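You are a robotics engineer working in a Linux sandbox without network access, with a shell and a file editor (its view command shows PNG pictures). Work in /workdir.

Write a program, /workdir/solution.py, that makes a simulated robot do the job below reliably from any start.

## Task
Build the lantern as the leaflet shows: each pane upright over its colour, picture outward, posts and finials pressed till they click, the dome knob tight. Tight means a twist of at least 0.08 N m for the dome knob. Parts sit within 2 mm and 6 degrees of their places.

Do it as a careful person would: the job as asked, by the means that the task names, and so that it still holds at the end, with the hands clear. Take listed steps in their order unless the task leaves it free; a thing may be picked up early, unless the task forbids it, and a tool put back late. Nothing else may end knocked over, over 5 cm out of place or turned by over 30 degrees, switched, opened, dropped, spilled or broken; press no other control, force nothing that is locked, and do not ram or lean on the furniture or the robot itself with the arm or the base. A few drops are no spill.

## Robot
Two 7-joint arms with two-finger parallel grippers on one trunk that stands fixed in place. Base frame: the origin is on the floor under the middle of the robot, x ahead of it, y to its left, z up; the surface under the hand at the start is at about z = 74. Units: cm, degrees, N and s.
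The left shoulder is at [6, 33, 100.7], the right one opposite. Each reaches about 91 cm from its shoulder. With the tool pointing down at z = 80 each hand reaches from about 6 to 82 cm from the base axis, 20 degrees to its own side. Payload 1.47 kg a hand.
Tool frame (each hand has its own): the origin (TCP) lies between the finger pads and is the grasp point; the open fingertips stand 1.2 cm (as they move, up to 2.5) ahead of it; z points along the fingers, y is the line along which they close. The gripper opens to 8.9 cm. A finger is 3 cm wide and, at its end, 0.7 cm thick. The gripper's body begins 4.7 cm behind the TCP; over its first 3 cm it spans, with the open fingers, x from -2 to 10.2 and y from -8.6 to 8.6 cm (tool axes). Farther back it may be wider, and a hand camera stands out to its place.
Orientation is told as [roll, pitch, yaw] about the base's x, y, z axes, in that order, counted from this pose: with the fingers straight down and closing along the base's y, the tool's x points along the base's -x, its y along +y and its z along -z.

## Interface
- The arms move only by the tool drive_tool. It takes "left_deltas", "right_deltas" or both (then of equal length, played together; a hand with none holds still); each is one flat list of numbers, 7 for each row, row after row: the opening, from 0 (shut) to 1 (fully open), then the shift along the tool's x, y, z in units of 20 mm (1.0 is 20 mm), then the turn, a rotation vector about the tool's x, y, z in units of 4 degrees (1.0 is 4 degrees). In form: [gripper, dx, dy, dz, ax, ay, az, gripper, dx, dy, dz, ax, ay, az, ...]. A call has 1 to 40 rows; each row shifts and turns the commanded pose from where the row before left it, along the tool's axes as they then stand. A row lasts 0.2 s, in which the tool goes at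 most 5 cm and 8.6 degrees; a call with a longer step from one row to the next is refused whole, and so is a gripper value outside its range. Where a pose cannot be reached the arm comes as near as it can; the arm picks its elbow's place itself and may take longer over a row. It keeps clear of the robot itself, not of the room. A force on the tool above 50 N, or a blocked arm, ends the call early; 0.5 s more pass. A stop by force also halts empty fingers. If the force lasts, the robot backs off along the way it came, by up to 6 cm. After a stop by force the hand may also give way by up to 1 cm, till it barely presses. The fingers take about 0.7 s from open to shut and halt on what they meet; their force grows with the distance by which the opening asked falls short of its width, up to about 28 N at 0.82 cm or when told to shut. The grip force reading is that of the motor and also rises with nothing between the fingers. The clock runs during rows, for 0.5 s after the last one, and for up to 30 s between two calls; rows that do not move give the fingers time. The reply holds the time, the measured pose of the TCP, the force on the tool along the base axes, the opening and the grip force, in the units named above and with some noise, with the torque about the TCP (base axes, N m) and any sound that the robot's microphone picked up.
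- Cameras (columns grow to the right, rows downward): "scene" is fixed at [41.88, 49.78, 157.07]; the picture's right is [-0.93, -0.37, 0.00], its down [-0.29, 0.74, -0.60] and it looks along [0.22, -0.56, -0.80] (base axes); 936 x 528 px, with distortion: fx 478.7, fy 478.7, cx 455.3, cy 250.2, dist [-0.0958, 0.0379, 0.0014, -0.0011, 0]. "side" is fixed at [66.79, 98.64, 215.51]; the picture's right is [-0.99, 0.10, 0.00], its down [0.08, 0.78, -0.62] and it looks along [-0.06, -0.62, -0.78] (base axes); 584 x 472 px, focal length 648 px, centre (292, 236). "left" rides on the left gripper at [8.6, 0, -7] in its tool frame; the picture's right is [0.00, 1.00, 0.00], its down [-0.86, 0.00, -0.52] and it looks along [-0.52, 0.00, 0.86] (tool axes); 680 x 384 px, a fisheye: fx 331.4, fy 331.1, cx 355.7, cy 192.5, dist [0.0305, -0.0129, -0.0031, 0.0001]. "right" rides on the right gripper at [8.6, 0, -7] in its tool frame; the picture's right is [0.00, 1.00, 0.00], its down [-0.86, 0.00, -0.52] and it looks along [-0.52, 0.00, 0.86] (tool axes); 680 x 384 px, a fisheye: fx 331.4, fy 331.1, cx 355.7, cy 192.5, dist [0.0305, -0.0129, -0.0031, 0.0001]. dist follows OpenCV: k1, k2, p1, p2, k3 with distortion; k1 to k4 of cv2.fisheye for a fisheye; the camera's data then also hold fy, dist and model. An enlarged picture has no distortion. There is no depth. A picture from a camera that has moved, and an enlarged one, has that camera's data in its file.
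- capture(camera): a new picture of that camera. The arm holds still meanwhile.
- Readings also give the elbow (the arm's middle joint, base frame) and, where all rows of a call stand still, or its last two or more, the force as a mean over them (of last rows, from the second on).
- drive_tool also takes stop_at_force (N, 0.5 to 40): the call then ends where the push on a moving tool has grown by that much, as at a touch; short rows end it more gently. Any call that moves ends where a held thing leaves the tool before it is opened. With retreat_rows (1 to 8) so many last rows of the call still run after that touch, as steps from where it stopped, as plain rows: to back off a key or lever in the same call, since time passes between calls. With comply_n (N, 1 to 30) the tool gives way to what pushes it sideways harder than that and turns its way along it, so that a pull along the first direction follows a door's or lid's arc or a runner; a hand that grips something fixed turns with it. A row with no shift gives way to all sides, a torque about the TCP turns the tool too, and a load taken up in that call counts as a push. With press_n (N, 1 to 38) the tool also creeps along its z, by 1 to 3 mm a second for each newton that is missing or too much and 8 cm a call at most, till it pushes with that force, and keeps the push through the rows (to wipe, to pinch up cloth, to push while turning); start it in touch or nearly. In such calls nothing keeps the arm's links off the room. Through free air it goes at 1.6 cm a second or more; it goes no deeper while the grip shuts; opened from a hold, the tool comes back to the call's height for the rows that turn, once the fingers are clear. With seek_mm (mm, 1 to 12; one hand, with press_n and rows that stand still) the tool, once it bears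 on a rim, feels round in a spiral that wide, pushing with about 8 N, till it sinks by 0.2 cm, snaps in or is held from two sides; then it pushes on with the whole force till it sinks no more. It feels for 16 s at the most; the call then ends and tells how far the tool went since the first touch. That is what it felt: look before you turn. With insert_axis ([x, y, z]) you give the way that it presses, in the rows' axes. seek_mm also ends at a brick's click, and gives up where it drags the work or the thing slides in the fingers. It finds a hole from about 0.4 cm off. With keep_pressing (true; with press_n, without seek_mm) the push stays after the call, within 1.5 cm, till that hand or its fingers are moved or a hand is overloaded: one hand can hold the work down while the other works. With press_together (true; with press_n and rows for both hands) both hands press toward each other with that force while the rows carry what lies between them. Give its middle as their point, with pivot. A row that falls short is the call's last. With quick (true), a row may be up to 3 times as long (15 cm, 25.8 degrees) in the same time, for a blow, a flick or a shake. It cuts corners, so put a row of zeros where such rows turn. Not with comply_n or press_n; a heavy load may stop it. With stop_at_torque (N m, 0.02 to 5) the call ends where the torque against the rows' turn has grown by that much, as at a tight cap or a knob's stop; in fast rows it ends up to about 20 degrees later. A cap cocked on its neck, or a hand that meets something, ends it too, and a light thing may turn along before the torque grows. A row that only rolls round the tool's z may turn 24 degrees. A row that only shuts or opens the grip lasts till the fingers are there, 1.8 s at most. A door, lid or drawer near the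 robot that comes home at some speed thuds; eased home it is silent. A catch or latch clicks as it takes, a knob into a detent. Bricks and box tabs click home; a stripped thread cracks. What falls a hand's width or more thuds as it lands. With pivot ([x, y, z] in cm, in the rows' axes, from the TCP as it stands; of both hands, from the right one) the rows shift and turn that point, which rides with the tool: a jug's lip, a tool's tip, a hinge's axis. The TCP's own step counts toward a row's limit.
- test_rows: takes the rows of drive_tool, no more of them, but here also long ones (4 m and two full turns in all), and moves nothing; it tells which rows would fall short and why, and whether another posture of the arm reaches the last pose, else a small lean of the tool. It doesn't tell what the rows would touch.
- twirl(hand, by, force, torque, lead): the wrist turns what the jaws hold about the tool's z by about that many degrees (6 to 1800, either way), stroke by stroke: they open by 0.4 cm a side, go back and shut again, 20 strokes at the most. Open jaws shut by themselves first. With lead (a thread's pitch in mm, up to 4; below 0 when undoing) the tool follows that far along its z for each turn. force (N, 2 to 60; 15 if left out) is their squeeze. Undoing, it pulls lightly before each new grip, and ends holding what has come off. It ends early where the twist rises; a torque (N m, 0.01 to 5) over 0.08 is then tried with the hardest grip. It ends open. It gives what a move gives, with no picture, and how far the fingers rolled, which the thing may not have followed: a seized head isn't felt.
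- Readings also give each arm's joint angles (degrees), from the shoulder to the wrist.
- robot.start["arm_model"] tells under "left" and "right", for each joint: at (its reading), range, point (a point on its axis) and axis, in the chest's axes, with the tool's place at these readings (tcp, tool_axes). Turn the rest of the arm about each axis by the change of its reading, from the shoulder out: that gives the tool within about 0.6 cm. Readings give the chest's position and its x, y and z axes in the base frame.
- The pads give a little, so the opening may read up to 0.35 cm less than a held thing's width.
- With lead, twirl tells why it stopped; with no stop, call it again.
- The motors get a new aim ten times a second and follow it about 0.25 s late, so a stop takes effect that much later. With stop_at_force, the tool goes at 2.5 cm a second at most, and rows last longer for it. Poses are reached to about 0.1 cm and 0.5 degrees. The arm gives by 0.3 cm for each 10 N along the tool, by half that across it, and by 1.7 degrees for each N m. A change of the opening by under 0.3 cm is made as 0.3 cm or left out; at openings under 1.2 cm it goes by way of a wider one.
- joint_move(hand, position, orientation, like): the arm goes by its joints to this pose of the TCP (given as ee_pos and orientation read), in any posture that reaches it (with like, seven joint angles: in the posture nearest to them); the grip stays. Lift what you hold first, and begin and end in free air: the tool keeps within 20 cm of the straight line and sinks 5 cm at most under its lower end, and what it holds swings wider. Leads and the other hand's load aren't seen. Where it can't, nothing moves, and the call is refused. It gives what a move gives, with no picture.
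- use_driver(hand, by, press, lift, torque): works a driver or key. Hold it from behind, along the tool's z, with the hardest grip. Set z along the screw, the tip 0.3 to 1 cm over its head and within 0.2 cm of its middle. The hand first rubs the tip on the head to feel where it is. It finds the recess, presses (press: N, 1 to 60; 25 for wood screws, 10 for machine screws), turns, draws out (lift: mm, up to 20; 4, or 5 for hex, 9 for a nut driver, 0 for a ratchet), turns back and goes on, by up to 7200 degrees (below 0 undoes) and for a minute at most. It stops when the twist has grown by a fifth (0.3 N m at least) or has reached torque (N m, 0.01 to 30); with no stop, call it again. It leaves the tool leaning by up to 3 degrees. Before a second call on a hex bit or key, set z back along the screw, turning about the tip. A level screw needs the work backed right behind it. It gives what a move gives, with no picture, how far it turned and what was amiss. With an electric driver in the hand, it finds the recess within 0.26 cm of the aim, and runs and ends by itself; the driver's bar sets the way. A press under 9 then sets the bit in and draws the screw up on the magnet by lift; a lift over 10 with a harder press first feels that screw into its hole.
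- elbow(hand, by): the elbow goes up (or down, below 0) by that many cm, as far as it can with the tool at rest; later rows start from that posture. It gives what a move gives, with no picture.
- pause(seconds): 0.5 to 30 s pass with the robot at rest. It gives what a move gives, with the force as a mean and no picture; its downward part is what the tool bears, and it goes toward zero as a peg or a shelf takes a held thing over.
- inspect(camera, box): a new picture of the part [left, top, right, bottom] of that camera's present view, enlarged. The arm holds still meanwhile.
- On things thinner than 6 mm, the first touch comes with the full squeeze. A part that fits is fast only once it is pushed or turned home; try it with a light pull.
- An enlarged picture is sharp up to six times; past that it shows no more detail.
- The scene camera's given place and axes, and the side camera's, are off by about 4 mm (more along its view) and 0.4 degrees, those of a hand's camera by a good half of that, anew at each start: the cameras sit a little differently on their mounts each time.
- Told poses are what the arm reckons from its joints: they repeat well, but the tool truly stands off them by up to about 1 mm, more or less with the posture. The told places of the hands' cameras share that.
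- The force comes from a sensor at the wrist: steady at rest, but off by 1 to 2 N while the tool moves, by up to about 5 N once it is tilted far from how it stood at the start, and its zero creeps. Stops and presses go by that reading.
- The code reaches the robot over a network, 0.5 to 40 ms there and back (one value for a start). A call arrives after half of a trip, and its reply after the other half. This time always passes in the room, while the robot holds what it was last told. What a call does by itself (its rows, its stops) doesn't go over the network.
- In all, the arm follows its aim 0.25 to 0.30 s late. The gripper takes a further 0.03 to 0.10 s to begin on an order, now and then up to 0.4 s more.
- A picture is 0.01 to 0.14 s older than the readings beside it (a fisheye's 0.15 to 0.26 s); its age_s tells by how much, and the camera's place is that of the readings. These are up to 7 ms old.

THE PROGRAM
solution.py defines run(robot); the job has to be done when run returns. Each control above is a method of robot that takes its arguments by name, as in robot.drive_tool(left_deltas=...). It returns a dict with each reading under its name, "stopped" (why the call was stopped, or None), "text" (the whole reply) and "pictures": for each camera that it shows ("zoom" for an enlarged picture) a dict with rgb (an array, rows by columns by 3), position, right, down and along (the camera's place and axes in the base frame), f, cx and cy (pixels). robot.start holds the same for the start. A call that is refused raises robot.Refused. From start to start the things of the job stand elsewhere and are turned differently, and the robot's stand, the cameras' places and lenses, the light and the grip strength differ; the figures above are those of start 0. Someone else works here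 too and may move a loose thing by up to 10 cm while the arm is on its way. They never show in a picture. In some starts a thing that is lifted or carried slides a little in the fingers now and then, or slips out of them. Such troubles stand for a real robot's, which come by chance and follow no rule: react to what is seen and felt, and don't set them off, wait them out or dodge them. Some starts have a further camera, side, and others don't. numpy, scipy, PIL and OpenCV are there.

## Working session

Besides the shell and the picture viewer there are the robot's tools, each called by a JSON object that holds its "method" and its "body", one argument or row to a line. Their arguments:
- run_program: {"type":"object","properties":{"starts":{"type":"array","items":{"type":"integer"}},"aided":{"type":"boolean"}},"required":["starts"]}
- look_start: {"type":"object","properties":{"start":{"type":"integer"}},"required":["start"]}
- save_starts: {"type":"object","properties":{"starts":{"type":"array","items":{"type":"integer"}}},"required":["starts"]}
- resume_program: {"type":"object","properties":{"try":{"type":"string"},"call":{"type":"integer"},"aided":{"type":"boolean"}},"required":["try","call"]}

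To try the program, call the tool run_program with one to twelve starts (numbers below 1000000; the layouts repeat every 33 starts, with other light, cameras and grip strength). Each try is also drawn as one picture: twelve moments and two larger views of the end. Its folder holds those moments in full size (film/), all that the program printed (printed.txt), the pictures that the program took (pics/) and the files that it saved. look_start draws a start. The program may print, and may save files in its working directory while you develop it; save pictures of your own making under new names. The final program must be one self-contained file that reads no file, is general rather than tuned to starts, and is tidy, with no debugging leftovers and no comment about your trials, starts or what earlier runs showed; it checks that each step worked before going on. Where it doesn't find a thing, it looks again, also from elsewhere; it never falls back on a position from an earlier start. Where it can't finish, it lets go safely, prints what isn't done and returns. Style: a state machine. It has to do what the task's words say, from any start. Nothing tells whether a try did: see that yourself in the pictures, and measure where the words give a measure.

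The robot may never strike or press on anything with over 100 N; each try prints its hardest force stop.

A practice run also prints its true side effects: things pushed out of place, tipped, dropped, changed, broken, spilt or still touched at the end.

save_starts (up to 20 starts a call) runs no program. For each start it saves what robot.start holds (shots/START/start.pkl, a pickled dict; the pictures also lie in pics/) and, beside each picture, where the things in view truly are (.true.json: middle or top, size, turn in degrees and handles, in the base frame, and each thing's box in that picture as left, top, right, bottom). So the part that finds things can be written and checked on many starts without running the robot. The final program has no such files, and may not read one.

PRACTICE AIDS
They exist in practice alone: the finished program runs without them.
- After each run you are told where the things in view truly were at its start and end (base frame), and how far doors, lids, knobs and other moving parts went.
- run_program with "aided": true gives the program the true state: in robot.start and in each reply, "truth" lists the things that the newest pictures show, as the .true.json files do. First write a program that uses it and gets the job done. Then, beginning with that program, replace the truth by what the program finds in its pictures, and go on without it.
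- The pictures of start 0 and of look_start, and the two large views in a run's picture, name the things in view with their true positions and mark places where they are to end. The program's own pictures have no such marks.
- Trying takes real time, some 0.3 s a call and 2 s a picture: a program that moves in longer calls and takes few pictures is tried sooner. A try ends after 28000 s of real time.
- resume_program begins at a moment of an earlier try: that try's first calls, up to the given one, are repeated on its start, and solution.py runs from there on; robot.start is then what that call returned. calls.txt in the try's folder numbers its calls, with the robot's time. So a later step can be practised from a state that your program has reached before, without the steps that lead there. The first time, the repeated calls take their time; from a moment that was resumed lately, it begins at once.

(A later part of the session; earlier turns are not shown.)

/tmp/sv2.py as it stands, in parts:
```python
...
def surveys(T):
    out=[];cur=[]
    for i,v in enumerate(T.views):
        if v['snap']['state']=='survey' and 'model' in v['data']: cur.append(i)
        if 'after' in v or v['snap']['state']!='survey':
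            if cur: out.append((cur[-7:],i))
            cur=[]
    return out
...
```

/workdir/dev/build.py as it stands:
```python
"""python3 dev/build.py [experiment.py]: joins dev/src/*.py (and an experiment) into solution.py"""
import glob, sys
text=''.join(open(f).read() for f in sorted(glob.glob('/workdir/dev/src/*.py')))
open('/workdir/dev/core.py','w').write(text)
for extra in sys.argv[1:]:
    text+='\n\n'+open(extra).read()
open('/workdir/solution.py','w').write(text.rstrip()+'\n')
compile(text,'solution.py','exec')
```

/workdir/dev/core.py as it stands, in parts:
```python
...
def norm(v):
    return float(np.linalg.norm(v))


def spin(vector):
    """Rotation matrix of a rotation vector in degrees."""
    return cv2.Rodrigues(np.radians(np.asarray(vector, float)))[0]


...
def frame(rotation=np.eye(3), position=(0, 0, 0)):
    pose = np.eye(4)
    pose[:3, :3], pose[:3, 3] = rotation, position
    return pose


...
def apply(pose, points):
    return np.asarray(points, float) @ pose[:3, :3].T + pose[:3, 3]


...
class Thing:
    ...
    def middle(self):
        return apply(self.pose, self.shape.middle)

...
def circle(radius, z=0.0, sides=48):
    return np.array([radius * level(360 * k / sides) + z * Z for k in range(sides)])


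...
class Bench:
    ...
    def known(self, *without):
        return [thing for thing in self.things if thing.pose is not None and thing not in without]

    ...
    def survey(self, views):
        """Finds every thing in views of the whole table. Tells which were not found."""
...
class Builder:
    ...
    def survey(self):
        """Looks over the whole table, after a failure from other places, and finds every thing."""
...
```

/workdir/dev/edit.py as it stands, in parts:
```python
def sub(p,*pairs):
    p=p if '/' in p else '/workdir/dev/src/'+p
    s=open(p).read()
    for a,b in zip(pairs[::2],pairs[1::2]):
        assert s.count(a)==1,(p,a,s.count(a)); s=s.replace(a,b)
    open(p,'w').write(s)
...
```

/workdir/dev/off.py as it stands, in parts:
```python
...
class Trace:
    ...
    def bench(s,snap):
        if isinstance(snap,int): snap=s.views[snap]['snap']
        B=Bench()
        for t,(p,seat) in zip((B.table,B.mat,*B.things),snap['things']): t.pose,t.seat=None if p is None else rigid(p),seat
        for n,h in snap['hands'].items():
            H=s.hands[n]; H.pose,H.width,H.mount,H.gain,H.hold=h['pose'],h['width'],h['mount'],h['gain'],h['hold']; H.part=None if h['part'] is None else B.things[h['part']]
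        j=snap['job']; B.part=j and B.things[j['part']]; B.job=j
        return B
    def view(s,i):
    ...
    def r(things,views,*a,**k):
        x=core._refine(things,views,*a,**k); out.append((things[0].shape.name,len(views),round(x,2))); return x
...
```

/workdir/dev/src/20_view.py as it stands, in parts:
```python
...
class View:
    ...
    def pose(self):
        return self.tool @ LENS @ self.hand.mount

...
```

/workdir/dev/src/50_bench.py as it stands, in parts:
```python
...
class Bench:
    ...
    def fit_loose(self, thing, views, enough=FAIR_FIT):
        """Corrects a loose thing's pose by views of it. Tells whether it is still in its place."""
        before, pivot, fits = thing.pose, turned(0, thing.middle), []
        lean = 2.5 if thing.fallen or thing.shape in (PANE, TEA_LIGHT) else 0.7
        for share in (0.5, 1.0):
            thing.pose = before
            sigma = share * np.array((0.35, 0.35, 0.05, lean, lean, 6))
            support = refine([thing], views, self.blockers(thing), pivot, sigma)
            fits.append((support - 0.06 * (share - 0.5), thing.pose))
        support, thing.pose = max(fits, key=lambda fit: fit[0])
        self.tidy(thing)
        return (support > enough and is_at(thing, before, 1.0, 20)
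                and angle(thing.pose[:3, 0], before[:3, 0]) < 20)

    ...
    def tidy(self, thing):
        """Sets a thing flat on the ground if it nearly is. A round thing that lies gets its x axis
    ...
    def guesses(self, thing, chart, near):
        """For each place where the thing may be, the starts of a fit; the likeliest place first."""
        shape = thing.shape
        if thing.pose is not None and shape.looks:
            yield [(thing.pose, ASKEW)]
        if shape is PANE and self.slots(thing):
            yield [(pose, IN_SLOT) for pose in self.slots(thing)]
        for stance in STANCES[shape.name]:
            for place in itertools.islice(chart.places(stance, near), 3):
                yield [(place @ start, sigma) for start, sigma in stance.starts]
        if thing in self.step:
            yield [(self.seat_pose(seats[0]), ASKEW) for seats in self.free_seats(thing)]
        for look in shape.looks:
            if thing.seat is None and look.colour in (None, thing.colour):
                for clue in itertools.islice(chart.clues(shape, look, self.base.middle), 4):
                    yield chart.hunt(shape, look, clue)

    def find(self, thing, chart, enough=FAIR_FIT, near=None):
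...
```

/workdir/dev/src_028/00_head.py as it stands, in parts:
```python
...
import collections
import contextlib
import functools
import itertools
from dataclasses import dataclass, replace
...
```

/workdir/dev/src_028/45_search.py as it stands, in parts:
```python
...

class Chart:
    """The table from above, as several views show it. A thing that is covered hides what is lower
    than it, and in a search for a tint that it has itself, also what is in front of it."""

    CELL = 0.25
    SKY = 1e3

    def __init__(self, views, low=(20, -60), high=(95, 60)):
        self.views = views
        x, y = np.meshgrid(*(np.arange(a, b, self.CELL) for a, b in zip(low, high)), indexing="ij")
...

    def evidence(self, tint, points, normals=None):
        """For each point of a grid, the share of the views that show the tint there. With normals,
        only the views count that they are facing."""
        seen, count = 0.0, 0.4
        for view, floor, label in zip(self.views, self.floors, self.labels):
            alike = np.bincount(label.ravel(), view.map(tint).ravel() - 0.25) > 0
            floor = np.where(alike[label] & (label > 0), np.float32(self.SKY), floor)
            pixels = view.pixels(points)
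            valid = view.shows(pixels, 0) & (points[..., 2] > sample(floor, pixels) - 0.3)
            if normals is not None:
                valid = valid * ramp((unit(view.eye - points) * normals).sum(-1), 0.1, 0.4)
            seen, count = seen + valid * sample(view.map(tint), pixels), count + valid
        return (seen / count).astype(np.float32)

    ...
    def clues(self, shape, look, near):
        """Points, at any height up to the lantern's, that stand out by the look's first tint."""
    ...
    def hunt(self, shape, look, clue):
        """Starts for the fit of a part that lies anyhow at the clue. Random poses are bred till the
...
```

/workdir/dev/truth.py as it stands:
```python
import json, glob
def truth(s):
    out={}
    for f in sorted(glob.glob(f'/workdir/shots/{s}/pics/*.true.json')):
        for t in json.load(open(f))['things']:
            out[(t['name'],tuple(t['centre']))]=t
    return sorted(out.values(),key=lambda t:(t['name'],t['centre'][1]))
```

```bash
cd /workdir; cat > /tmp/sv3.py <<'E'
import sys; sys.path.insert(0,'/tmp')
from sv2 import *
for f in sys.argv[1:]:
    T=Trace(f); S=surveys(T)
    for k,(idx,last) in enumerate(S[1:3],1):
        if len(idx)<5: continue
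        B=T.bench(idx[-1]); old=T.bench(T.views[last]['after']) if 'after' in T.views[last] else None; B=T.bench(idx[-1])
        for h in T.hands.values(): h.part=None
        views=[T.view(i) for i in idx]; t=time.time(); m=B.survey(views)
        d=[f'{a.shape.name[:5]} {None if b.pose is None else b.middle.round(1)}->{None if a.pose is None else a.middle.round(1)}' for a,b in zip(B.things,old.things) if (a.pose is None)!=(b.pose is None) or a.pose is not None and norm(a.middle-b.middle)>0.5 and a is not B.leaflet] if old else '?'
        print(f[-3:],k,'missing',[x.shape.name for x in m],f'{time.time()-t:.0f}s','fallen',[x.shape.name[:5] for x in B.known() if x.fallen],d,flush=True)
E
(python3 /tmp/sv3.py runs/027_start40[0-5] > /tmp/a1.txt 2>&1 &) ; OMP_NUM_THREADS=1 python3 /tmp/sv3.py runs/027_start40[6-9] runs/027_start41* ; sleep 20; cat /tmp/a1.txt
```

```text
406 1 missing [] 9s fallen ['finia', 'finia'] []
406 2 missing [] 8s fallen ['finia', 'finia'] []
407 1 missing [] 11s fallen ['pane', 'dome ', 'finia', 'finia', 'finia', 'finia'] []
407 2 missing ['roof'] 13s fallen ['dome ', 'finia', 'finia', 'finia', 'finia'] ['roof [58.8 -5.7 87.7]->None']
409 1 missing [] 13s fallen ['pane', 'dome ', 'finia', 'finia', 'finia'] ['pane None->[64.8 11.5 76.2]']
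409 2 missing [] 11s fallen ['pane', 'dome ', 'finia', 'finia', 'finia'] ['pane None->[64.7 11.5 76.2]']
410 1 missing [] 5s fallen ['dome ', 'finia', 'finia', 'finia', 'finia'] []
410 2 missing [] 4s fallen ['dome ', 'finia', 'finia', 'finia'] []
411 1 missing [] 7s fallen ['dome ', 'finia', 'finia', 'finia', 'finia'] []
411 2 missing [] 8s fallen ['dome ', 'finia', 'finia', 'finia'] []
400 1 missing [] 8s fallen ['dome ', 'finia', 'finia', 'finia'] []
400 2 missing [] 8s fallen ['dome ', 'finia'] []
401 1 missing [] 11s fallen ['dome ', 'finia', 'finia'] []
401 2 missing [] 8s fallen ['dome ', 'finia'] []
402 1 missing [] 15s fallen ['post', 'dome ', 'finia', 'finia', 'finia'] []
402 2 missing [] 13s fallen ['post', 'post', 'dome ', 'finia', 'finia', 'finia'] ['post [ 67.2 -11.8  77.2]->[ 67.5 -11.7  76.7]']
403 1 missing [] 8s fallen ['dome ', 'finia', 'finia', 'finia', 'finia'] []
403 2 missing [] 8s fallen ['dome ', 'finia', 'finia', 'finia', 'finia'] []
404 1 missing [] 10s fallen ['dome ', 'finia', 'finia'] []
404 2 missing [] 10s fallen ['pane', 'dome ', 'finia', 'finia'] ['pane None->[57.6 -8.  78.4]']
405 1 missing [] 10s fallen ['post', 'dome ', 'finia', 'finia', 'finia', 'finia'] []
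```

```bash
cd /workdir; python3 /tmp/sv2.py runs/027_start407 2 2>&1 | grep -E "roof|missing" | cut -c1-260; grep -E "TROUBLE|DROP|drop" runs/027_start407/keep/log.txt | cut -c1-140; ls runs/027_start407; grep -i "roof" runs/027_start407/*.txt | grep -v log | head -5 | cut -c1-300
```

```text
  confirm roof 0.2 False False
     guess roof n1 0.27 [66.  -3.3 75.7] t0 0.1s
     guess roof n1 0.26 [65.2 -7.7 75.7] t0 0.1s
     guess roof n1 0.12 [ 60.3 -20.   75.7] t0 0.1s
     guess roof n1 0.31 [59.  -3.9 87.8] t6 0.1s
     guess roof n4 0.31 [60.5 -9.4 85.9] t52 0.4s
     guess roof n4 0.31 [60.9 -7.9 86.5] t49 0.4s
     guess roof n4 0.32 [60.6 -9.4 85.9] t53 0.4s
     guess roof n4 0.32 [60.6 -9.4 85.9] t53 0.4s
missing ['roof'] 11s
 461  731.9 DROP pane row 15/17 [-4.7  0.  20.4]
 462  733.2 !! TROUBLE the pane slipped out of the fingers
 638 1045.0 DROP roof row 17/20 [ 0.   0.1 16.5]
 639 1046.6 !! TROUBLE the roof slipped out of the fingers
calls.txt
film
film.png
keep
pics
printed.txt
solution.py
runs/027_start407/printed.txt:join: the roof slipped out of the fingers
```

View /workdir/view/a.png

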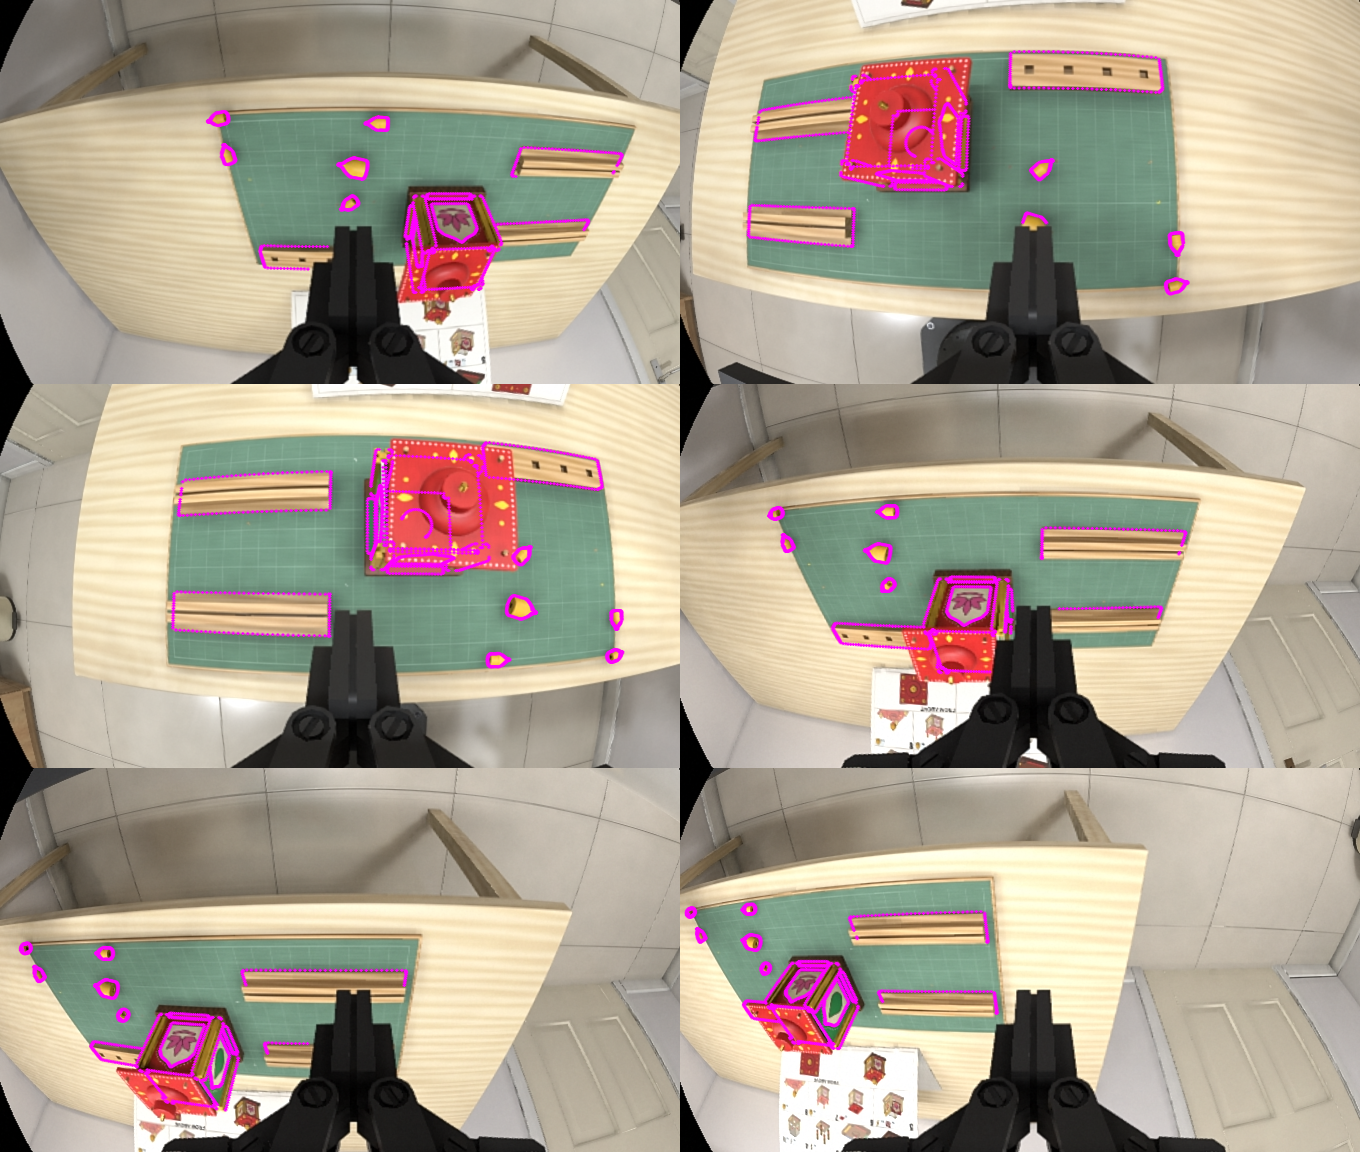

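```bash
cd /workdir; sed -n 1,25p dev/src/00_head.py; python3 - <<'E'
import sys; sys.path.insert(0,'dev')
from edit import *
sub('45_search.py','''    def evidence(self, tint''','''    def trusting(self):
        """The same chart, in which a covered thing hides only what is lower than it."""
        chart = copy.copy(self)
        chart.labels = [np.zeros_like(label) for label in self.labels]
        return chart

    def evidence(self, tint''')
sub('50_bench.py','''        for look in shape.looks:
            if thing.seat is None and look.colour in (None, thing.colour):
                for clue in itertools.islice(chart.clues(shape, look, self.base.middle), 4):
                    yield chart.hunt(shape, look, clue)
''','''        for (one, count), look in itertools.product(((chart, 4), (chart.trusting(), 2)), shape.looks):
            if thing.seat is None and look.colour in (None, thing.colour):
                for clue in itertools.islice(one.clues(shape, look, self.base.middle), count):
                    yield one.hunt(shape, look, clue)
''')
sub('00_head.py','import contextlib\n','import contextlib\nimport copy\n')
E
python3 dev/build.py dev/exp/trace.py;  python3 /tmp/sv2.py runs/027_start407 2 2>&1 | grep -E "roof|missing" | cut -c1-160
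```

```text
"""Builds the festival lantern as its leaflet shows.

The job is a state machine (see Builder.run): survey the table, set the tea light, press in the
posts, slide in the panes, put on the roof, press on the finials, screw on the knob, check, park.
Every part is found by fitting a model of it to pictures of the hand cameras, is looked at again
just before it is gripped, is measured in the fingers before it is joined, and is checked after.
Units are cm, degrees and N. A pose is a 4 x 4 matrix in the robot's base frame.
"""
import collections
import contextlib
import functools
import itertools
from dataclasses import dataclass, replace
from enum import Enum, auto

import cv2
import numpy as np
from scipy.spatial.transform import Rotation

X, Y, Z = np.eye(3)
NO_BOXES = np.zeros((0, 4, 4))


class Trouble(Exception):
    """A step did not go as planned; the state machine looks again and retries."""
  confirm roof 0.2 False False
     guess roof n1 0.27 [66.  -3.3 75.7] t0 0.2s
     guess roof n1 0.26 [65.2 -7.7 75.7] t0 0.1s
     guess roof n1 0.12 [ 60.3 -20.   75.7] t0 0.1s
     guess roof n1 0.31 [59.  -3.8 87.8] t8 0.2s
     guess roof n4 0.31 [60.5 -9.4 85.9] t52 0.5s
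     guess roof n4 0.32 [60.6 -9.4 85.9] t53 0.7s
     guess roof n4 0.32 [60.6 -9.4 85.9] t53 0.8s
     guess roof n4 0.32 [61.  -9.4 85.5] t52 0.6s
     guess roof n8 0.73 [58.8 -5.7 87.7] t174 0.8s
missing [] 14s
roof [58.8, -5.7, 87.7] t174 h-102 | leafle [92.4, -12.3, 87.5] t0 h4 | post r [69.6, -25.4, 75.4] t0 h-180 | pane r [48.0, 17.5, 75.1] t3 h-0 | pane r [64.1, 1
```

```bash
cd /workdir; python3 - <<'E'
import sys; sys.path.insert(0,'dev')
from edit import *
sub('45_search.py','''class Chart:
''','''def read_roof(roof, chart):
    """Turns the roof's pose over if what seems to be its underside has the top's yellow diamonds."""
    diamonds = apply(roof.pose, circle(4.66, 0.8, 4))
    if chart.trusting().evidence("yellow", diamonds[None], -roof.pose[:3, 2]).mean() > 0.25:
        roof.pose = roof.pose @ frame(spin(X * 180), Z * 2.2)


class Chart:
''')
sub('50_bench.py','''            self.tidy(thing)
            loose =''','''            if thing is self.roof:
                read_roof(thing, chart)
            self.tidy(thing)
            loose =''')
E
python3 dev/build.py dev/exp/trace.py;  cat > /tmp/r.py <<'E'
import sys; sys.path.insert(0,'/tmp')
from sv2 import *
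for f,k in (('runs/027_start407',2),('runs/027_start400',1),('runs/027_start403',1),('runs/027_start406',1),('runs/027_start410',1)):
    T=Trace(f); idx,last=surveys(T)[k]; B=T.bench(idx[-1])
    for h in T.hands.values(): h.part=None
    views=[T.view(i) for i in idx]; B.survey(views); c=Chart(views); r=B.roof
    print(f,r.middle,round(r.tilt),c.evidence('yellow',apply(r.pose,circle(4.66,1.4,4))[None],r.pose[:3,2]),c.evidence('yellow',apply(r.pose,circle(3.0,1.4,4))[None],r.pose[:3,2]))
E
python3 /tmp/r.py
```

```text
runs/027_start407 [58.843 -5.703 87.703] 6 [[0.546 0.738 0.792 0.679]] [[0. 0. 0. 0.]]
runs/027_start400 [ 51.918 -30.134  76.276] 1 [[0.422 0.333 0.31  0.374]] [[0. 0. 0. 0.]]
runs/027_start403 [ 62.109 -20.243  75.874] 0 [[0.277 0.355 0.466 0.24 ]] [[0. 0. 0. 0.]]
runs/027_start406 [ 44.889 -23.252  75.84 ] 0 [[0.421 0.297 0.163 0.248]] [[0. 0. 0. 0.]]
runs/027_start410 [54.166 11.034 87.093] 0 [[0.83  0.837 0.563 0.649]] [[0. 0. 0. 0.]]
```

```bash
cd /workdir; python3 - <<'E'
import sys; sys.path.insert(0,'dev')
from edit import *
sub('45_search.py','.mean() > 0.25:\n        roof.pose','.mean() > 0.1:\n        roof.pose')
E
cat dev/exp/limit.py; cat dev/src/65_plan.py
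```

```text
G.stop=lambda b,name: b.failures>=3


# ---------------------------------------------------------------------------------------------
# Choosing how to grip a part and where to put it
# ---------------------------------------------------------------------------------------------

APPROACH = 6.0  # how far back from its grip a hand looks at a part
HOVER = 3.5  # how far over the lantern a part is first measured in the fingers
STANDING_LEAN = 69  # the lean of the tool that sets a part on its foot


@dataclass
class Handling:
    """How a kind of part is gripped and joined."""

    waist: float  # the height on the part at which the pads hold it
    floor: float  # the height on the part down to which the fingertips may go
    turns: range  # the headings that the tool may have on it
    enter: float  # its height over its seat when it meets the lantern
    proof: float  # its height over its seat when it has surely gone in
    rest: float  # its height over its seat when it is let go
    fastened: bool = False  # whether it is pressed or screwed home after that


HANDLING = {
    TEA_LIGHT.name: Handling(1.7, 0.75, ANY_TURN, 1.0, 0.65, 0.4),
    POST.name: Handling(8.2, 6.3, range(0, 360, 90), 0.9, 0.45, 0.1, True),
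    PANE.name: Handling(8.2, 6.3, range(90, 360, 180), 10.0, 9.2, 0.0),
    ROOF.name: Handling(4.3, 3.35, ANY_TURN, 0.8, 0.35, 0.0),
    FINIAL.name: Handling(1.2, 0.3, ANY_TURN, 0.8, 0.45, 0.2, True),
    KNOB.name: Handling(1.4, 0.6, ANY_TURN, 1.0, 0.75, 0.6, True),
}


@dataclass
class Grasp:
    """A way to hold a part: its pose in the tool frame, and the fingers' gap on it and around it."""

    hold: np.ndarray
    width: float
    opening: float
    cost: float
    flush: bool = False  # whether the fingertips have to be right on the ground
    least: float = np.inf  # the gap that is left if the part turns as the fingers close


class Aim(Enum):
    JOIN = auto()
    SET_DOWN = auto()
    OFFER = auto()
    PUSH = auto()


@dataclass
class Job:
    """One part to be taken to a goal by one hand: to a seat, to a place on the mat or in a rack,
    to where the other hand takes it over, or along the mat into the open."""

    hand: Hand
    part: Thing
    grasp: Grasp
    aim: Aim
    goal: np.ndarray
    seat: np.ndarray
    way: list = ()  # the poses that lead the empty hand to the part

    @property
    def heights(self):
        """How high over its goal the part is at the end, and when it arrives."""
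        how = HANDLING[self.part.shape.name]
        return {Aim.JOIN: (how.rest, how.enter + HOVER),
                Aim.SET_DOWN: (0.0, HOVER + 1.0)}.get(self.aim, (0.0, 0.0))

    def tool(self, height):
        """The tool's pose with the part so high over its goal."""
        return moved(self.goal, Z * height) @ inv(self.grasp.hold)


def hold_at(rotation, point, contact):
    """The hold in which the tool has this rotation on the part, whose point is at the contact."""
    return frame(rotation.T, contact) @ turned(0, -point)


def top_grasps(shape, leans=(0, -10, 10, -20, 20, -30, 30, -40, 40)):
    """Grasps from above on an upright part."""
    how = HANDLING[shape.name]
    for turn, lean, offset in itertools.product(how.turns, leans, (0.0, 0.7)):
        cos, sin, _ = level(abs(lean))
        depth = (how.waist - how.floor - (1.5 - offset) * sin) / cos
        if depth > 0.4 and (lean or not offset):
            contact = (-np.sign(lean) * offset, 0, fingertip(shape.width) - depth)
            yield Grasp(hold_at(aimed(turn, lean), Z * how.waist, contact), shape.width,
                        shape.width + 1.6, 0.12 * abs(lean) + 0.5 * (lean > 0) + offset)


def pressing_grasps(shape):
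    """Ways to set the shut fingertips on a part's top."""
    for turn, lean in itertools.product(ANY_TURN, (0, -10, 10, -20, 20, -30, 30)):
        contact = (-np.sign(lean) * 1.0, 0.35, fingertip(0.0))
        yield Grasp(hold_at(aimed(turn, lean), Z * heights(shape.boxes)[1], contact), 0.0, 0.0,
                    0.2 * abs(lean))


def side_grasps(shape, turns, tilts, offsets):
    """Grasps on a round part that lies with its x axis down. The fingers close across it or, by
    the turn, more or less along it. A tilt is a roll about the tool's x and a slant about its y."""
    rim = np.array([(0, side * radius, z) for z, radius in shape.profile for side in (-1, 1)]
                   + [Z * heights(shape.boxes)[1]])
    for turn, (roll, slant), offset, play in itertools.product(turns, tilts, offsets, (1.4, 0.7)):
        square = aimed(180, 90) @ spin(Z * turn)
        width = np.ptp(rim @ square[:, 1])
        ends = [rim[along > along.max() - 0.03].mean(0) for along in np.outer((1, -1), rim @ square[:, 1])]
        rotation = square @ spin(X * roll) @ spin(Y * -slant)
        down, skew = rotation[0], abs((ends[0] - ends[1]) @ square[:, 0])
        corner = 1.5 * abs(down[0]) - offset * down[0] + (width + play + 1.4) / 2 * abs(down[1])
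        deepest = (shape.width / 2 - 0.12 - corner) / down[2]
        for depth in {deepest, min(deepest, 0.35), min(deepest, 0.2)}:
            if depth > 0.19 and abs(offset) + skew / 2 < 1.35:
                hold = hold_at(rotation, np.mean(ends, 0), (offset, 0, fingertip(width) - depth))
                cost = (0.05 * (abs(roll) + abs(slant)) + 0.5 * abs(offset) + 1.2 / depth - 0.7 * play
                        + 1.5 * (turn % 180 > 0) + 2 * skew)
                yield Grasp(hold, width, width + play, cost, least=shape.width)


@functools.cache
def standing_grasps(shape):
    """The grasps on a lying round part that can set it on its foot."""
    tilts = [(0, 0), (0, 10), (0, 20), (-10, 0), (10, 0)]
    return [grasp for grasp in side_grasps(shape, [0], tilts, [-0.6]) if grasp.cost < 5.0]


def flank_grasp(turn, lean, waist, width, beyond, play, cost):
    """A grasp across a part's axis, with a corner of the fingertips so far beyond that axis."""
    cos, sin, _ = level(lean).round(6)
    depth = (beyond - 0.8 * abs(cos)) / abs(sin)
    contact = (0.7 * np.sign(cos * sin), 0, fingertip(width) - depth)
    return Grasp(hold_at(aimed(turn, lean), Z * waist, contact), width, width + play, cost,
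                 beyond < 0.1)


def fallen_post_grasps():
    for turn, side, lean, waist, beyond, play in itertools.product(
            SIDES.values(), (1, -1), range(50, 131, 20), (9.2, 8.0, 6.5, 4.5, 2.5, 0.9),
            (0.65, 0.35), (1.6, 0.8)):
        cost = 5.9 + 0.02 * abs(lean - 70) + 0.3 * abs(8.0 - waist) - 2 * beyond - play
        yield flank_grasp(turn, side * lean, waist, POST.width, beyond, play, cost)


def fallen_pane_grasps():
    """Grasps from edge to edge, and by the faces from any side."""
    for turn, lean, waist, beyond in itertools.product(
            (0, 180), (90, -90, 65, -65, 115, -115), np.linspace(1.5, 8.4, 5), (0.9, 0.45, 0.05)):
        cost = 3.9 + 0.3 * abs(waist - 4.95) + 0.01 * abs(abs(lean) - 90) / beyond - beyond
        yield flank_grasp(turn, lean, waist, 8.5, beyond, FULL_OPENING - 8.5, cost)
    for turn, lean, inset in itertools.product((90, 270), range(0, 360, 20), (3.2, 1.6)):
        for point in pane_ring(inset)[::2]:
            hold = hold_at(aimed(turn, lean), point, Z * fingertip(PANE.width))
            if clearance(hold @ PANE.boxes, gripper(PANE.width)[SEEN_BOXES - 1:]) > 1.2:
                yield Grasp(hold, PANE.width, PANE.width + 1.6, 4.2 - 0.7 * inset)


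@functools.cache
def grasps_on(shape, fallen):
    """The ways to grip a part that is upright or one that is not."""
    if shape.profile and fallen:
        tilts = [(-10, 0), (10, 0), *((0, slant) for slant in range(-60, 61, 15))]
        return list(side_grasps(shape, range(0, 360, 15), tilts, (0.0, -1.0, 1.0)))
    more = {POST: fallen_post_grasps, PANE: fallen_pane_grasps}.get(shape)
    return [*top_grasps(shape), *(more() if more and fallen else ())]


def grasps_of(part):
    """The ways to grip a part as it stands or lies, but not from below."""
    grasps = grasps_on(part.shape, part.lies if part.shape.profile else part.fallen)
    return [grasp for grasp in grasps if part.pose[2, :3] @ grasp.hold[2, :3] < 0.1]


def pushing_grasps(part, turn, ground):
    """Ways to set the shut fingertips on the ground behind a part that is to go to this heading,
    or on the raised half of a pane that leans."""
    way, foot, shut = level(turn), flat(part.middle) + Z * ground, gripper(0.0)
    foot = next(spot for spot in foot - np.outer(np.arange(1.5, 15, 0.25), way)
                if clearance(turned(turn, spot) @ column(0.7, 1.5, 0, 15)[None], part.boxes) > 0.4)
    for side, aside, lean in itertools.product(SIDES.values(), (0, -1, 1), (0, -12, 12, -30, 30)):
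        narrow, raised = side % 180 == 0, 0.1 + 1.5 * level(abs(lean))[1]
        tip = apply(turned(turn, foot), (-0.8 * narrow, aside, raised))
        tool = backed(frame(aimed(turn + side, lean), tip), fingertip(0.0))
        if clearance(tool @ shut, part.boxes) > 0.1 > clearance(moved(tool, way) @ shut, part.boxes):
            yield Grasp(inv(tool) @ part.pose, 0.0, 0.0, 0.05 * abs(lean) + abs(aside) + narrow)
    if part.shape is PANE and part.middle[2] > ground + 0.6:
        rise = part.pose[:3, :3] @ unit(part.pose[2, :3] * (0, 1, 1))
        for side, lean, far in itertools.product(ANY_TURN, (0, -15, 15, -30, 30), (0.5, 2.5)):
            tip = part.middle + far * rise + Z * 1.0
            tool = backed(frame(aimed(side, lean), tip), fingertip(0.0))
            yield Grasp(inv(tool) @ part.pose, 0.0, 0.0, 0.05 * abs(lean) + 3.5 - far)


class Planner:
    """Finds grasps and goals that the arms reach and that leave the gripper room."""

    def __init__(self, pilot, bench):
        self.pilot, self.bench = pilot, bench
        self.doubt = 0.0
        self.dice = np.random.default_rng(0)

    def effort(self, hand, tool, rise):
        """How awkward it is to work at this pose. After failures, doubt varies the choice."""
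        return (hand.chain.effort(tool, backed(tool, APPROACH), moved(tool, Z * rise))
                + 0.4 * hand.parked + self.doubt * self.dice.random())

    def lift(self, part):
        """How far a part has to be lifted to come free."""
        if self.pilot.holder:
            return 0.0
        others = boxes_of(self.bench.known(part))
        return next((rise for rise in np.arange(1.5, 16, 0.5)
                     if clearance(turned(0, Z * rise) @ part.boxes, others) > 0.6), 1.5)

    def has_room(self, grasp, tool, rise, obstacles, supports, margin):
        """Whether the open gripper can come and go, and the shut one rise, at this pose."""
        opened, shut = gripper(grasp.opening), gripper(grasp.width)
        if clearance(tool @ np.concatenate([opened, shut]), supports) < 0.08:
            return False
        boxes = [swept([backed(tool, back) for back in np.linspace(0, APPROACH, 4)], opened),
                 swept([moved(tool, Z * up) for up in np.linspace(0, rise, 3)], shut)]
        return clearance(np.concatenate(boxes), obstacles) > margin

    def grips(self, part, grasps, margin):
        """The hands and grasps with which the part is or can be gripped, the best first."""
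        bench, holder, lift = self.bench, self.pilot.holder, self.lift(part)
        supports = [bench.table, bench.mat] + [bench.host] * (part.seat is not None)
        obstacles, supports = boxes_of(bench.known(part, *supports)), boxes_of(supports)
        if holder:
            yield holder, Grasp(holder.hold, holder.width, min(holder.width + 1.4, FULL_OPENING), 0.0)
            obstacles = np.concatenate([obstacles, holder.pose @ holder.body])
        tools = [part.pose @ inv(grasp.hold) for grasp in grasps]
        options = [(grasp.cost + self.effort(hand, tool, lift), hand, grasp, tool)
                   for hand in self.pilot.hands if hand is not holder
                   for grasp, tool in zip(grasps, tools)]
        for hand, grasp, tool in easiest(options):
            if self.has_room(grasp, tool, lift, obstacles, supports, margin):
                yield hand, grasp

    def placings(self, hand, part, grasp, aim, goals, margin):
        """Jobs for those of the goals, each a cost, a pose and a seat, that the hand can get to."""
        bench, options = self.bench, []
        supports = [bench.table, bench.mat] + [bench.host] * (aim is Aim.JOIN)
        obstacles, supports = boxes_of(bench.known(part, *supports)), boxes_of(supports)
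        loose = boxes_of(bench.known(part, *bench.members))
        for cost, goal, seat in goals:
            job = Job(hand, part, grasp, aim, goal, seat)
            low, high = job.heights
            options.append((cost + self.effort(hand, job.tool(low), high - low), job, low, high))
        for job, low, high in easiest(options):
            if (self.has_room(grasp, job.tool(low), high - low, obstacles, supports, margin)
                    and (aim is not Aim.JOIN or clearance(job.goal @ part.shape.boxes, loose) > 0)):
                yield job

    def rehearse(self, job):
        """Finds ways for the job, and asks the robot whether the arm can go them."""
        hand, part, grasp, pilot = job.hand, job.part, job.grasp, self.pilot
        pilot.park(pilot.other(hand))
        grip, (low, high) = part.pose @ inv(grasp.hold), job.heights
        ways = [([], hand.joints)] if hand.part else pilot.routes(
            hand, hand.pose, hand.joints, backed(grip, APPROACH), gripper(grasp.opening), NO_BOXES,
            self.bench.known(), pilot.in_the_way(hand))
        for job.way, joints in ways:
            onward = pilot.routes(hand, moved(grip, Z * self.lift(part)), joints, job.tool(high),
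                                  gripper(grasp.width), grasp.hold @ part.shape.boxes,
                                  self.bench.known(part))
            for way, _ in [([], joints)] if job.aim is Aim.PUSH else itertools.islice(onward, 3):
                poses = thinned(job.way, 16) + leeway(grip)
                if not pilot.other(hand).part:
                    poses += thinned(way, 16) + leeway(job.tool(low))
                if hand.can_follow(poses):
                    return True
        return False

    def plan(self, part, aim, grasps, goals, patience=None):
        """The best job that takes the part to one of goals(hand, grasp), or None. A part that is
        held changes hands only to be built in."""
        grasps = [] if self.pilot.holder and aim is not Aim.JOIN else list(grasps)
        for margin in (0.8, 0.25 / (1 + 2 * self.doubt)):
            for hand, grasp in itertools.islice(self.grips(part, grasps, margin), patience):
                jobs = self.placings(hand, part, grasp, aim, goals(hand, grasp), margin)
                for job in itertools.islice(jobs, 2):
                    if self.rehearse(job):
                        return job
        return None

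    def joining(self, part):
        """A job that builds the part in, best so that both cameras see it well, from two sides."""
        def goals(hand, grasp):
            for seat in seats:
                pose = self.bench.seat_pose(seat)
                over = moved(pose, Z * (HANDLING[part.shape.name].enter + 1.2))
                eye = apply(over @ inv(grasp.hold), LENS[:3, 3])
                alike = abs(unit(flat(eye - pose[:3, 3])) @ unit((26, 40 * hand.side, 0)))
                yield alike + 3 * hidden(eye, over[None, :3, 3], blockers)[0], pose, seat

        if part.shape.profile and part.lies and not self.pilot.holder:
            return None
        blockers = self.bench.blockers(part)
        for seats in self.bench.free_seats(part):
            job = self.plan(part, Aim.JOIN, grasps_of(part), goals)
            if job:
                return job
        return None

    def standing_up(self, part):
        """A job that sets a round part that lies on its foot, with the tool nearly level."""
        def goals(hand, grasp):
            for turn in (90, 105, 120, 135, 150):
                rotation = aimed(turn * hand.side, STANDING_LEAN) @ grasp.hold[:3, :3]
                yield from ((cost + 0.02 * abs(turn - 110), resting(part.shape, rotation, spot), None)
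                            for cost, spot in spots if angle(rotation[:, 2], Z) < 26)

        if not (part.shape.profile and (part.lies or self.pilot.holder)):
            return None
        spots = self.bench.free_spots(part)
        return self.plan(part, Aim.SET_DOWN, standing_grasps(part.shape), goals, 8)

    def offering(self, part):
        """A job that holds a fallen part out for the other hand to take it from above. That should
        be the hand that is nearer to the lantern."""
        def goals(hand, grasp):
            taker, body = self.pilot.other(hand), inv(grasp.hold) @ gripper(grasp.width)
            takes = [inv(take.hold) for take in top_grasps(part.shape, [0]) if hand is giver
                     and clearance(inv(take.hold) @ gripper(take.opening), body) > 0.8]
            for middle, tilt, turn in itertools.product(middles if takes else (), (0, 25, 50), ANY_TURN):
                rotation = spin(X * tilt * hand.side) @ spin(Z * turn)
                pose = frame(rotation, middle - rotation @ part.shape.middle)
                pointing = flat(rotation @ grasp.hold[2, :3])
                if not is_at(part, pose, 4.0, 30):
                    yield (min(self.effort(taker, pose @ take, 0.0) for take in takes) + 0.02 * tilt
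                           + 0.05 * angle(pointing, Y * taker.side) + 0.1 * middle[2]), pose, None

        bench = self.bench
        if not (part.fallen or self.pilot.holder):
            return None
        room, obstacles = box((-6, -6, -8), (6, 6, 6))[None], boxes_of(bench.known(part))
        middles = [middle for middle in np.array(list(itertools.product((38, 45), (-7, 0, 7), (13, 17, 22))))
                   + Z * bench.mat_top if clearance(turned(0, middle) @ room, obstacles) > 0]
        seat = bench.seat_pose(bench.free_seats(part)[-1][0])[:3, 3]
        for giver in sorted(self.pilot.hands, key=lambda hand: -norm(hand.chain.shoulder - seat)):
            job = self.plan(part, Aim.OFFER, grasps_of(part), goals)
            if job:
                return job
        return None

    def moving(self, part):
        """A job that takes a part to where both hands reach it and have room. It is laid down flat
        or else as it was picked up."""
        bench, shape = self.bench, part.shape
        obstacles, spots = boxes_of(bench.known(part)), bench.free_spots(part)
        goals = [(0.1 * pose[0, 3] - 10, pose, None) for pose in bench.slots(part) if shape is PANE]
        for rotation, extra in ((settled(part.pose), 0.0), (part.pose[:3, :3], 0.4)):
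            for (cost, spot), turn in itertools.product(spots, range(0, 360, 60)):
                pose = resting(shape, spin(Z * turn) @ rotation, spot + Z * extra)
                if ((shape is not PANE or abs(rotation[2, 0]) > 0.7)
                        and clearance(pose @ shape.boxes, obstacles) > 1.0):
                    laid = Thing(shape, pose)
                    bench.tidy(laid)
                    goals.append((cost + 8 * extra + 6 * self.hemmed_in(part, laid), pose, None))
        wanted = grown(boxes_of(other for other in bench.known(part) if other in bench.step), 3.0)
        goals = [(cost, pose, seat) for cost, pose, seat in goals
                 if self.pilot.holder or gap(pose, part.pose) > 3
                 and (part in bench.step or clearance(pose @ shape.boxes, wanted) > 2.9)]
        return self.plan(part, Aim.SET_DOWN, grasps_of(part), lambda hand, grasp: goals, 8)

    def pushing(self, part, anywhere=False):
        """A job that pushes a part that cannot be gripped, to where it has room or to anywhere."""
        bench, shape, options = self.bench, part.shape, []
        things = boxes_of(bench.known(part))
        obstacles = np.concatenate([things, bench.mat.boxes])
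        contact = min(0.0, clearance(part.boxes, obstacles)) - 0.1 - 0.1 * self.doubt
        inland = np.maximum(np.abs(part.middle - bench.mat.middle), (13, 33.5, 0))
        ground, rotation = max(bench.ground(part.middle), heights(part.boxes)[0]), settled(part.pose)
        for turn in range(0, 360, 15) if not self.pilot.holder else ():
            slant = abs(wrap(turn - heading(rotation[:, 1]), 90)) * (not shape.profile)
            for length in (2, 4, 6, 9, 12, 15, 18, 20, 22, 24):
                way = blend(part.pose, moved(part.pose, length * level(turn)), shift=1.0)
                spot = flat(apply(way[-1], shape.middle))
                if (clearance(swept(way, shape.boxes), obstacles) < contact
                        or (np.abs(spot - bench.mat.middle) > inland)[:2].any()):
                    break
                laid = Thing(shape, resting(shape, rotation, spot + Z * bench.ground(spot)))
                bench.tidy(laid)
                room = clearance(laid.boxes, things)
                if anywhere:
                    options.append((self.dice.random() + (room < 0), turn, way))
                elif room > 0 and not self.hemmed_in(part, laid):
                    options.append((0.1 * (length + spot[0]) - room + 0.05 * slant, turn, way))
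                    if room > 2.9:
                        break
        for turn, way in easiest(options):
            grasps = (grasp for grasp in pushing_grasps(part, turn, ground)
                      if clearance(swept(way, inv(grasp.hold) @ gripper(0.0)), things) > 0.3)
            job = self.plan(part, Aim.PUSH, grasps, lambda hand, grasp: [(0.0, way[-1], None)], 2)
            if job:
                return job
        return None

    def next_job(self, part, fumbled):
        """The job that takes the part farthest toward its seat or, if that has gone wrong, the one
        that best leads to a new grip. A part whose turn has not come is only set out ready."""
        means = [self.joining, self.standing_up, self.offering, self.moving]
        if part not in self.bench.step:
            means = [self.standing_up, self.moving]
        elif fumbled:
            means.reverse()
        return next(filter(None, (plan(part) for plan in (*means, self.pushing))), None)

    def hemmed_in(self, part, laid):
        """Whether there would be no good grip on a part that is so laid. A round part has to have
        one beside the finished lantern."""
        bench, shape = self.bench, part.shape
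        things = bench.known(part)
        grasps = (grasp for grasp in grasps_on(shape, laid.fallen) if grasp.cost < 3.9)
        if shape.profile:
            things = [bench.finished, *bench.known(part, bench.roof, *bench.posts, *bench.panes.values())]
            grasps = standing_grasps(shape) if laid.lies else top_grasps(shape, (0, -10))
        obstacles, supports = boxes_of(things), boxes_of([bench.table, bench.mat])
        tools = ((grasp, laid.pose @ inv(grasp.hold)) for grasp in grasps
                 if laid.pose[2, :3] @ grasp.hold[2, :3] < -0.7)
        return not any(max(hand.chain.slack(tool) for hand in self.pilot.hands) > 4
                       and self.has_room(grasp, tool, 1.5, obstacles, supports, 1.0)
                       for grasp, tool in tools)
```

```bash
cd /workdir; sed -i 's/>=3/>=5/' dev/exp/limit.py; python3 dev/build.py dev/exp/trace.py dev/exp/limit.py; cp -r dev/src dev/src_032; timeout 500 python3 dev/plantest.py 1 2>&1 | tail -3 | cut -c1-200; df -h /workdir | tail -1
```

```text
    and (part.shape.profile or part.fallen or self.failures > 3)]
                                              ^^^^^^^^^^^^^
AttributeError: type object 'X' has no attribute 'failures'
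/dev/vda        252G  3.1G   79G   4% /
```

```bash
cd /workdir; grep -n "class X\|X\.\|type(" dev/plantest.py | cut -c1-160
```

```text
93:                me=type('X',(),dict(bench=B,planner=pl,detours=collections.Counter()))
98:                        out.append(f'{(small.middle-b)[:2].round(0).astype(int)}'+(f'>{"su" if j.goal[2,2]>.8 and small.lies else "mv"}{j.hand.name[0]}{(j.go
```

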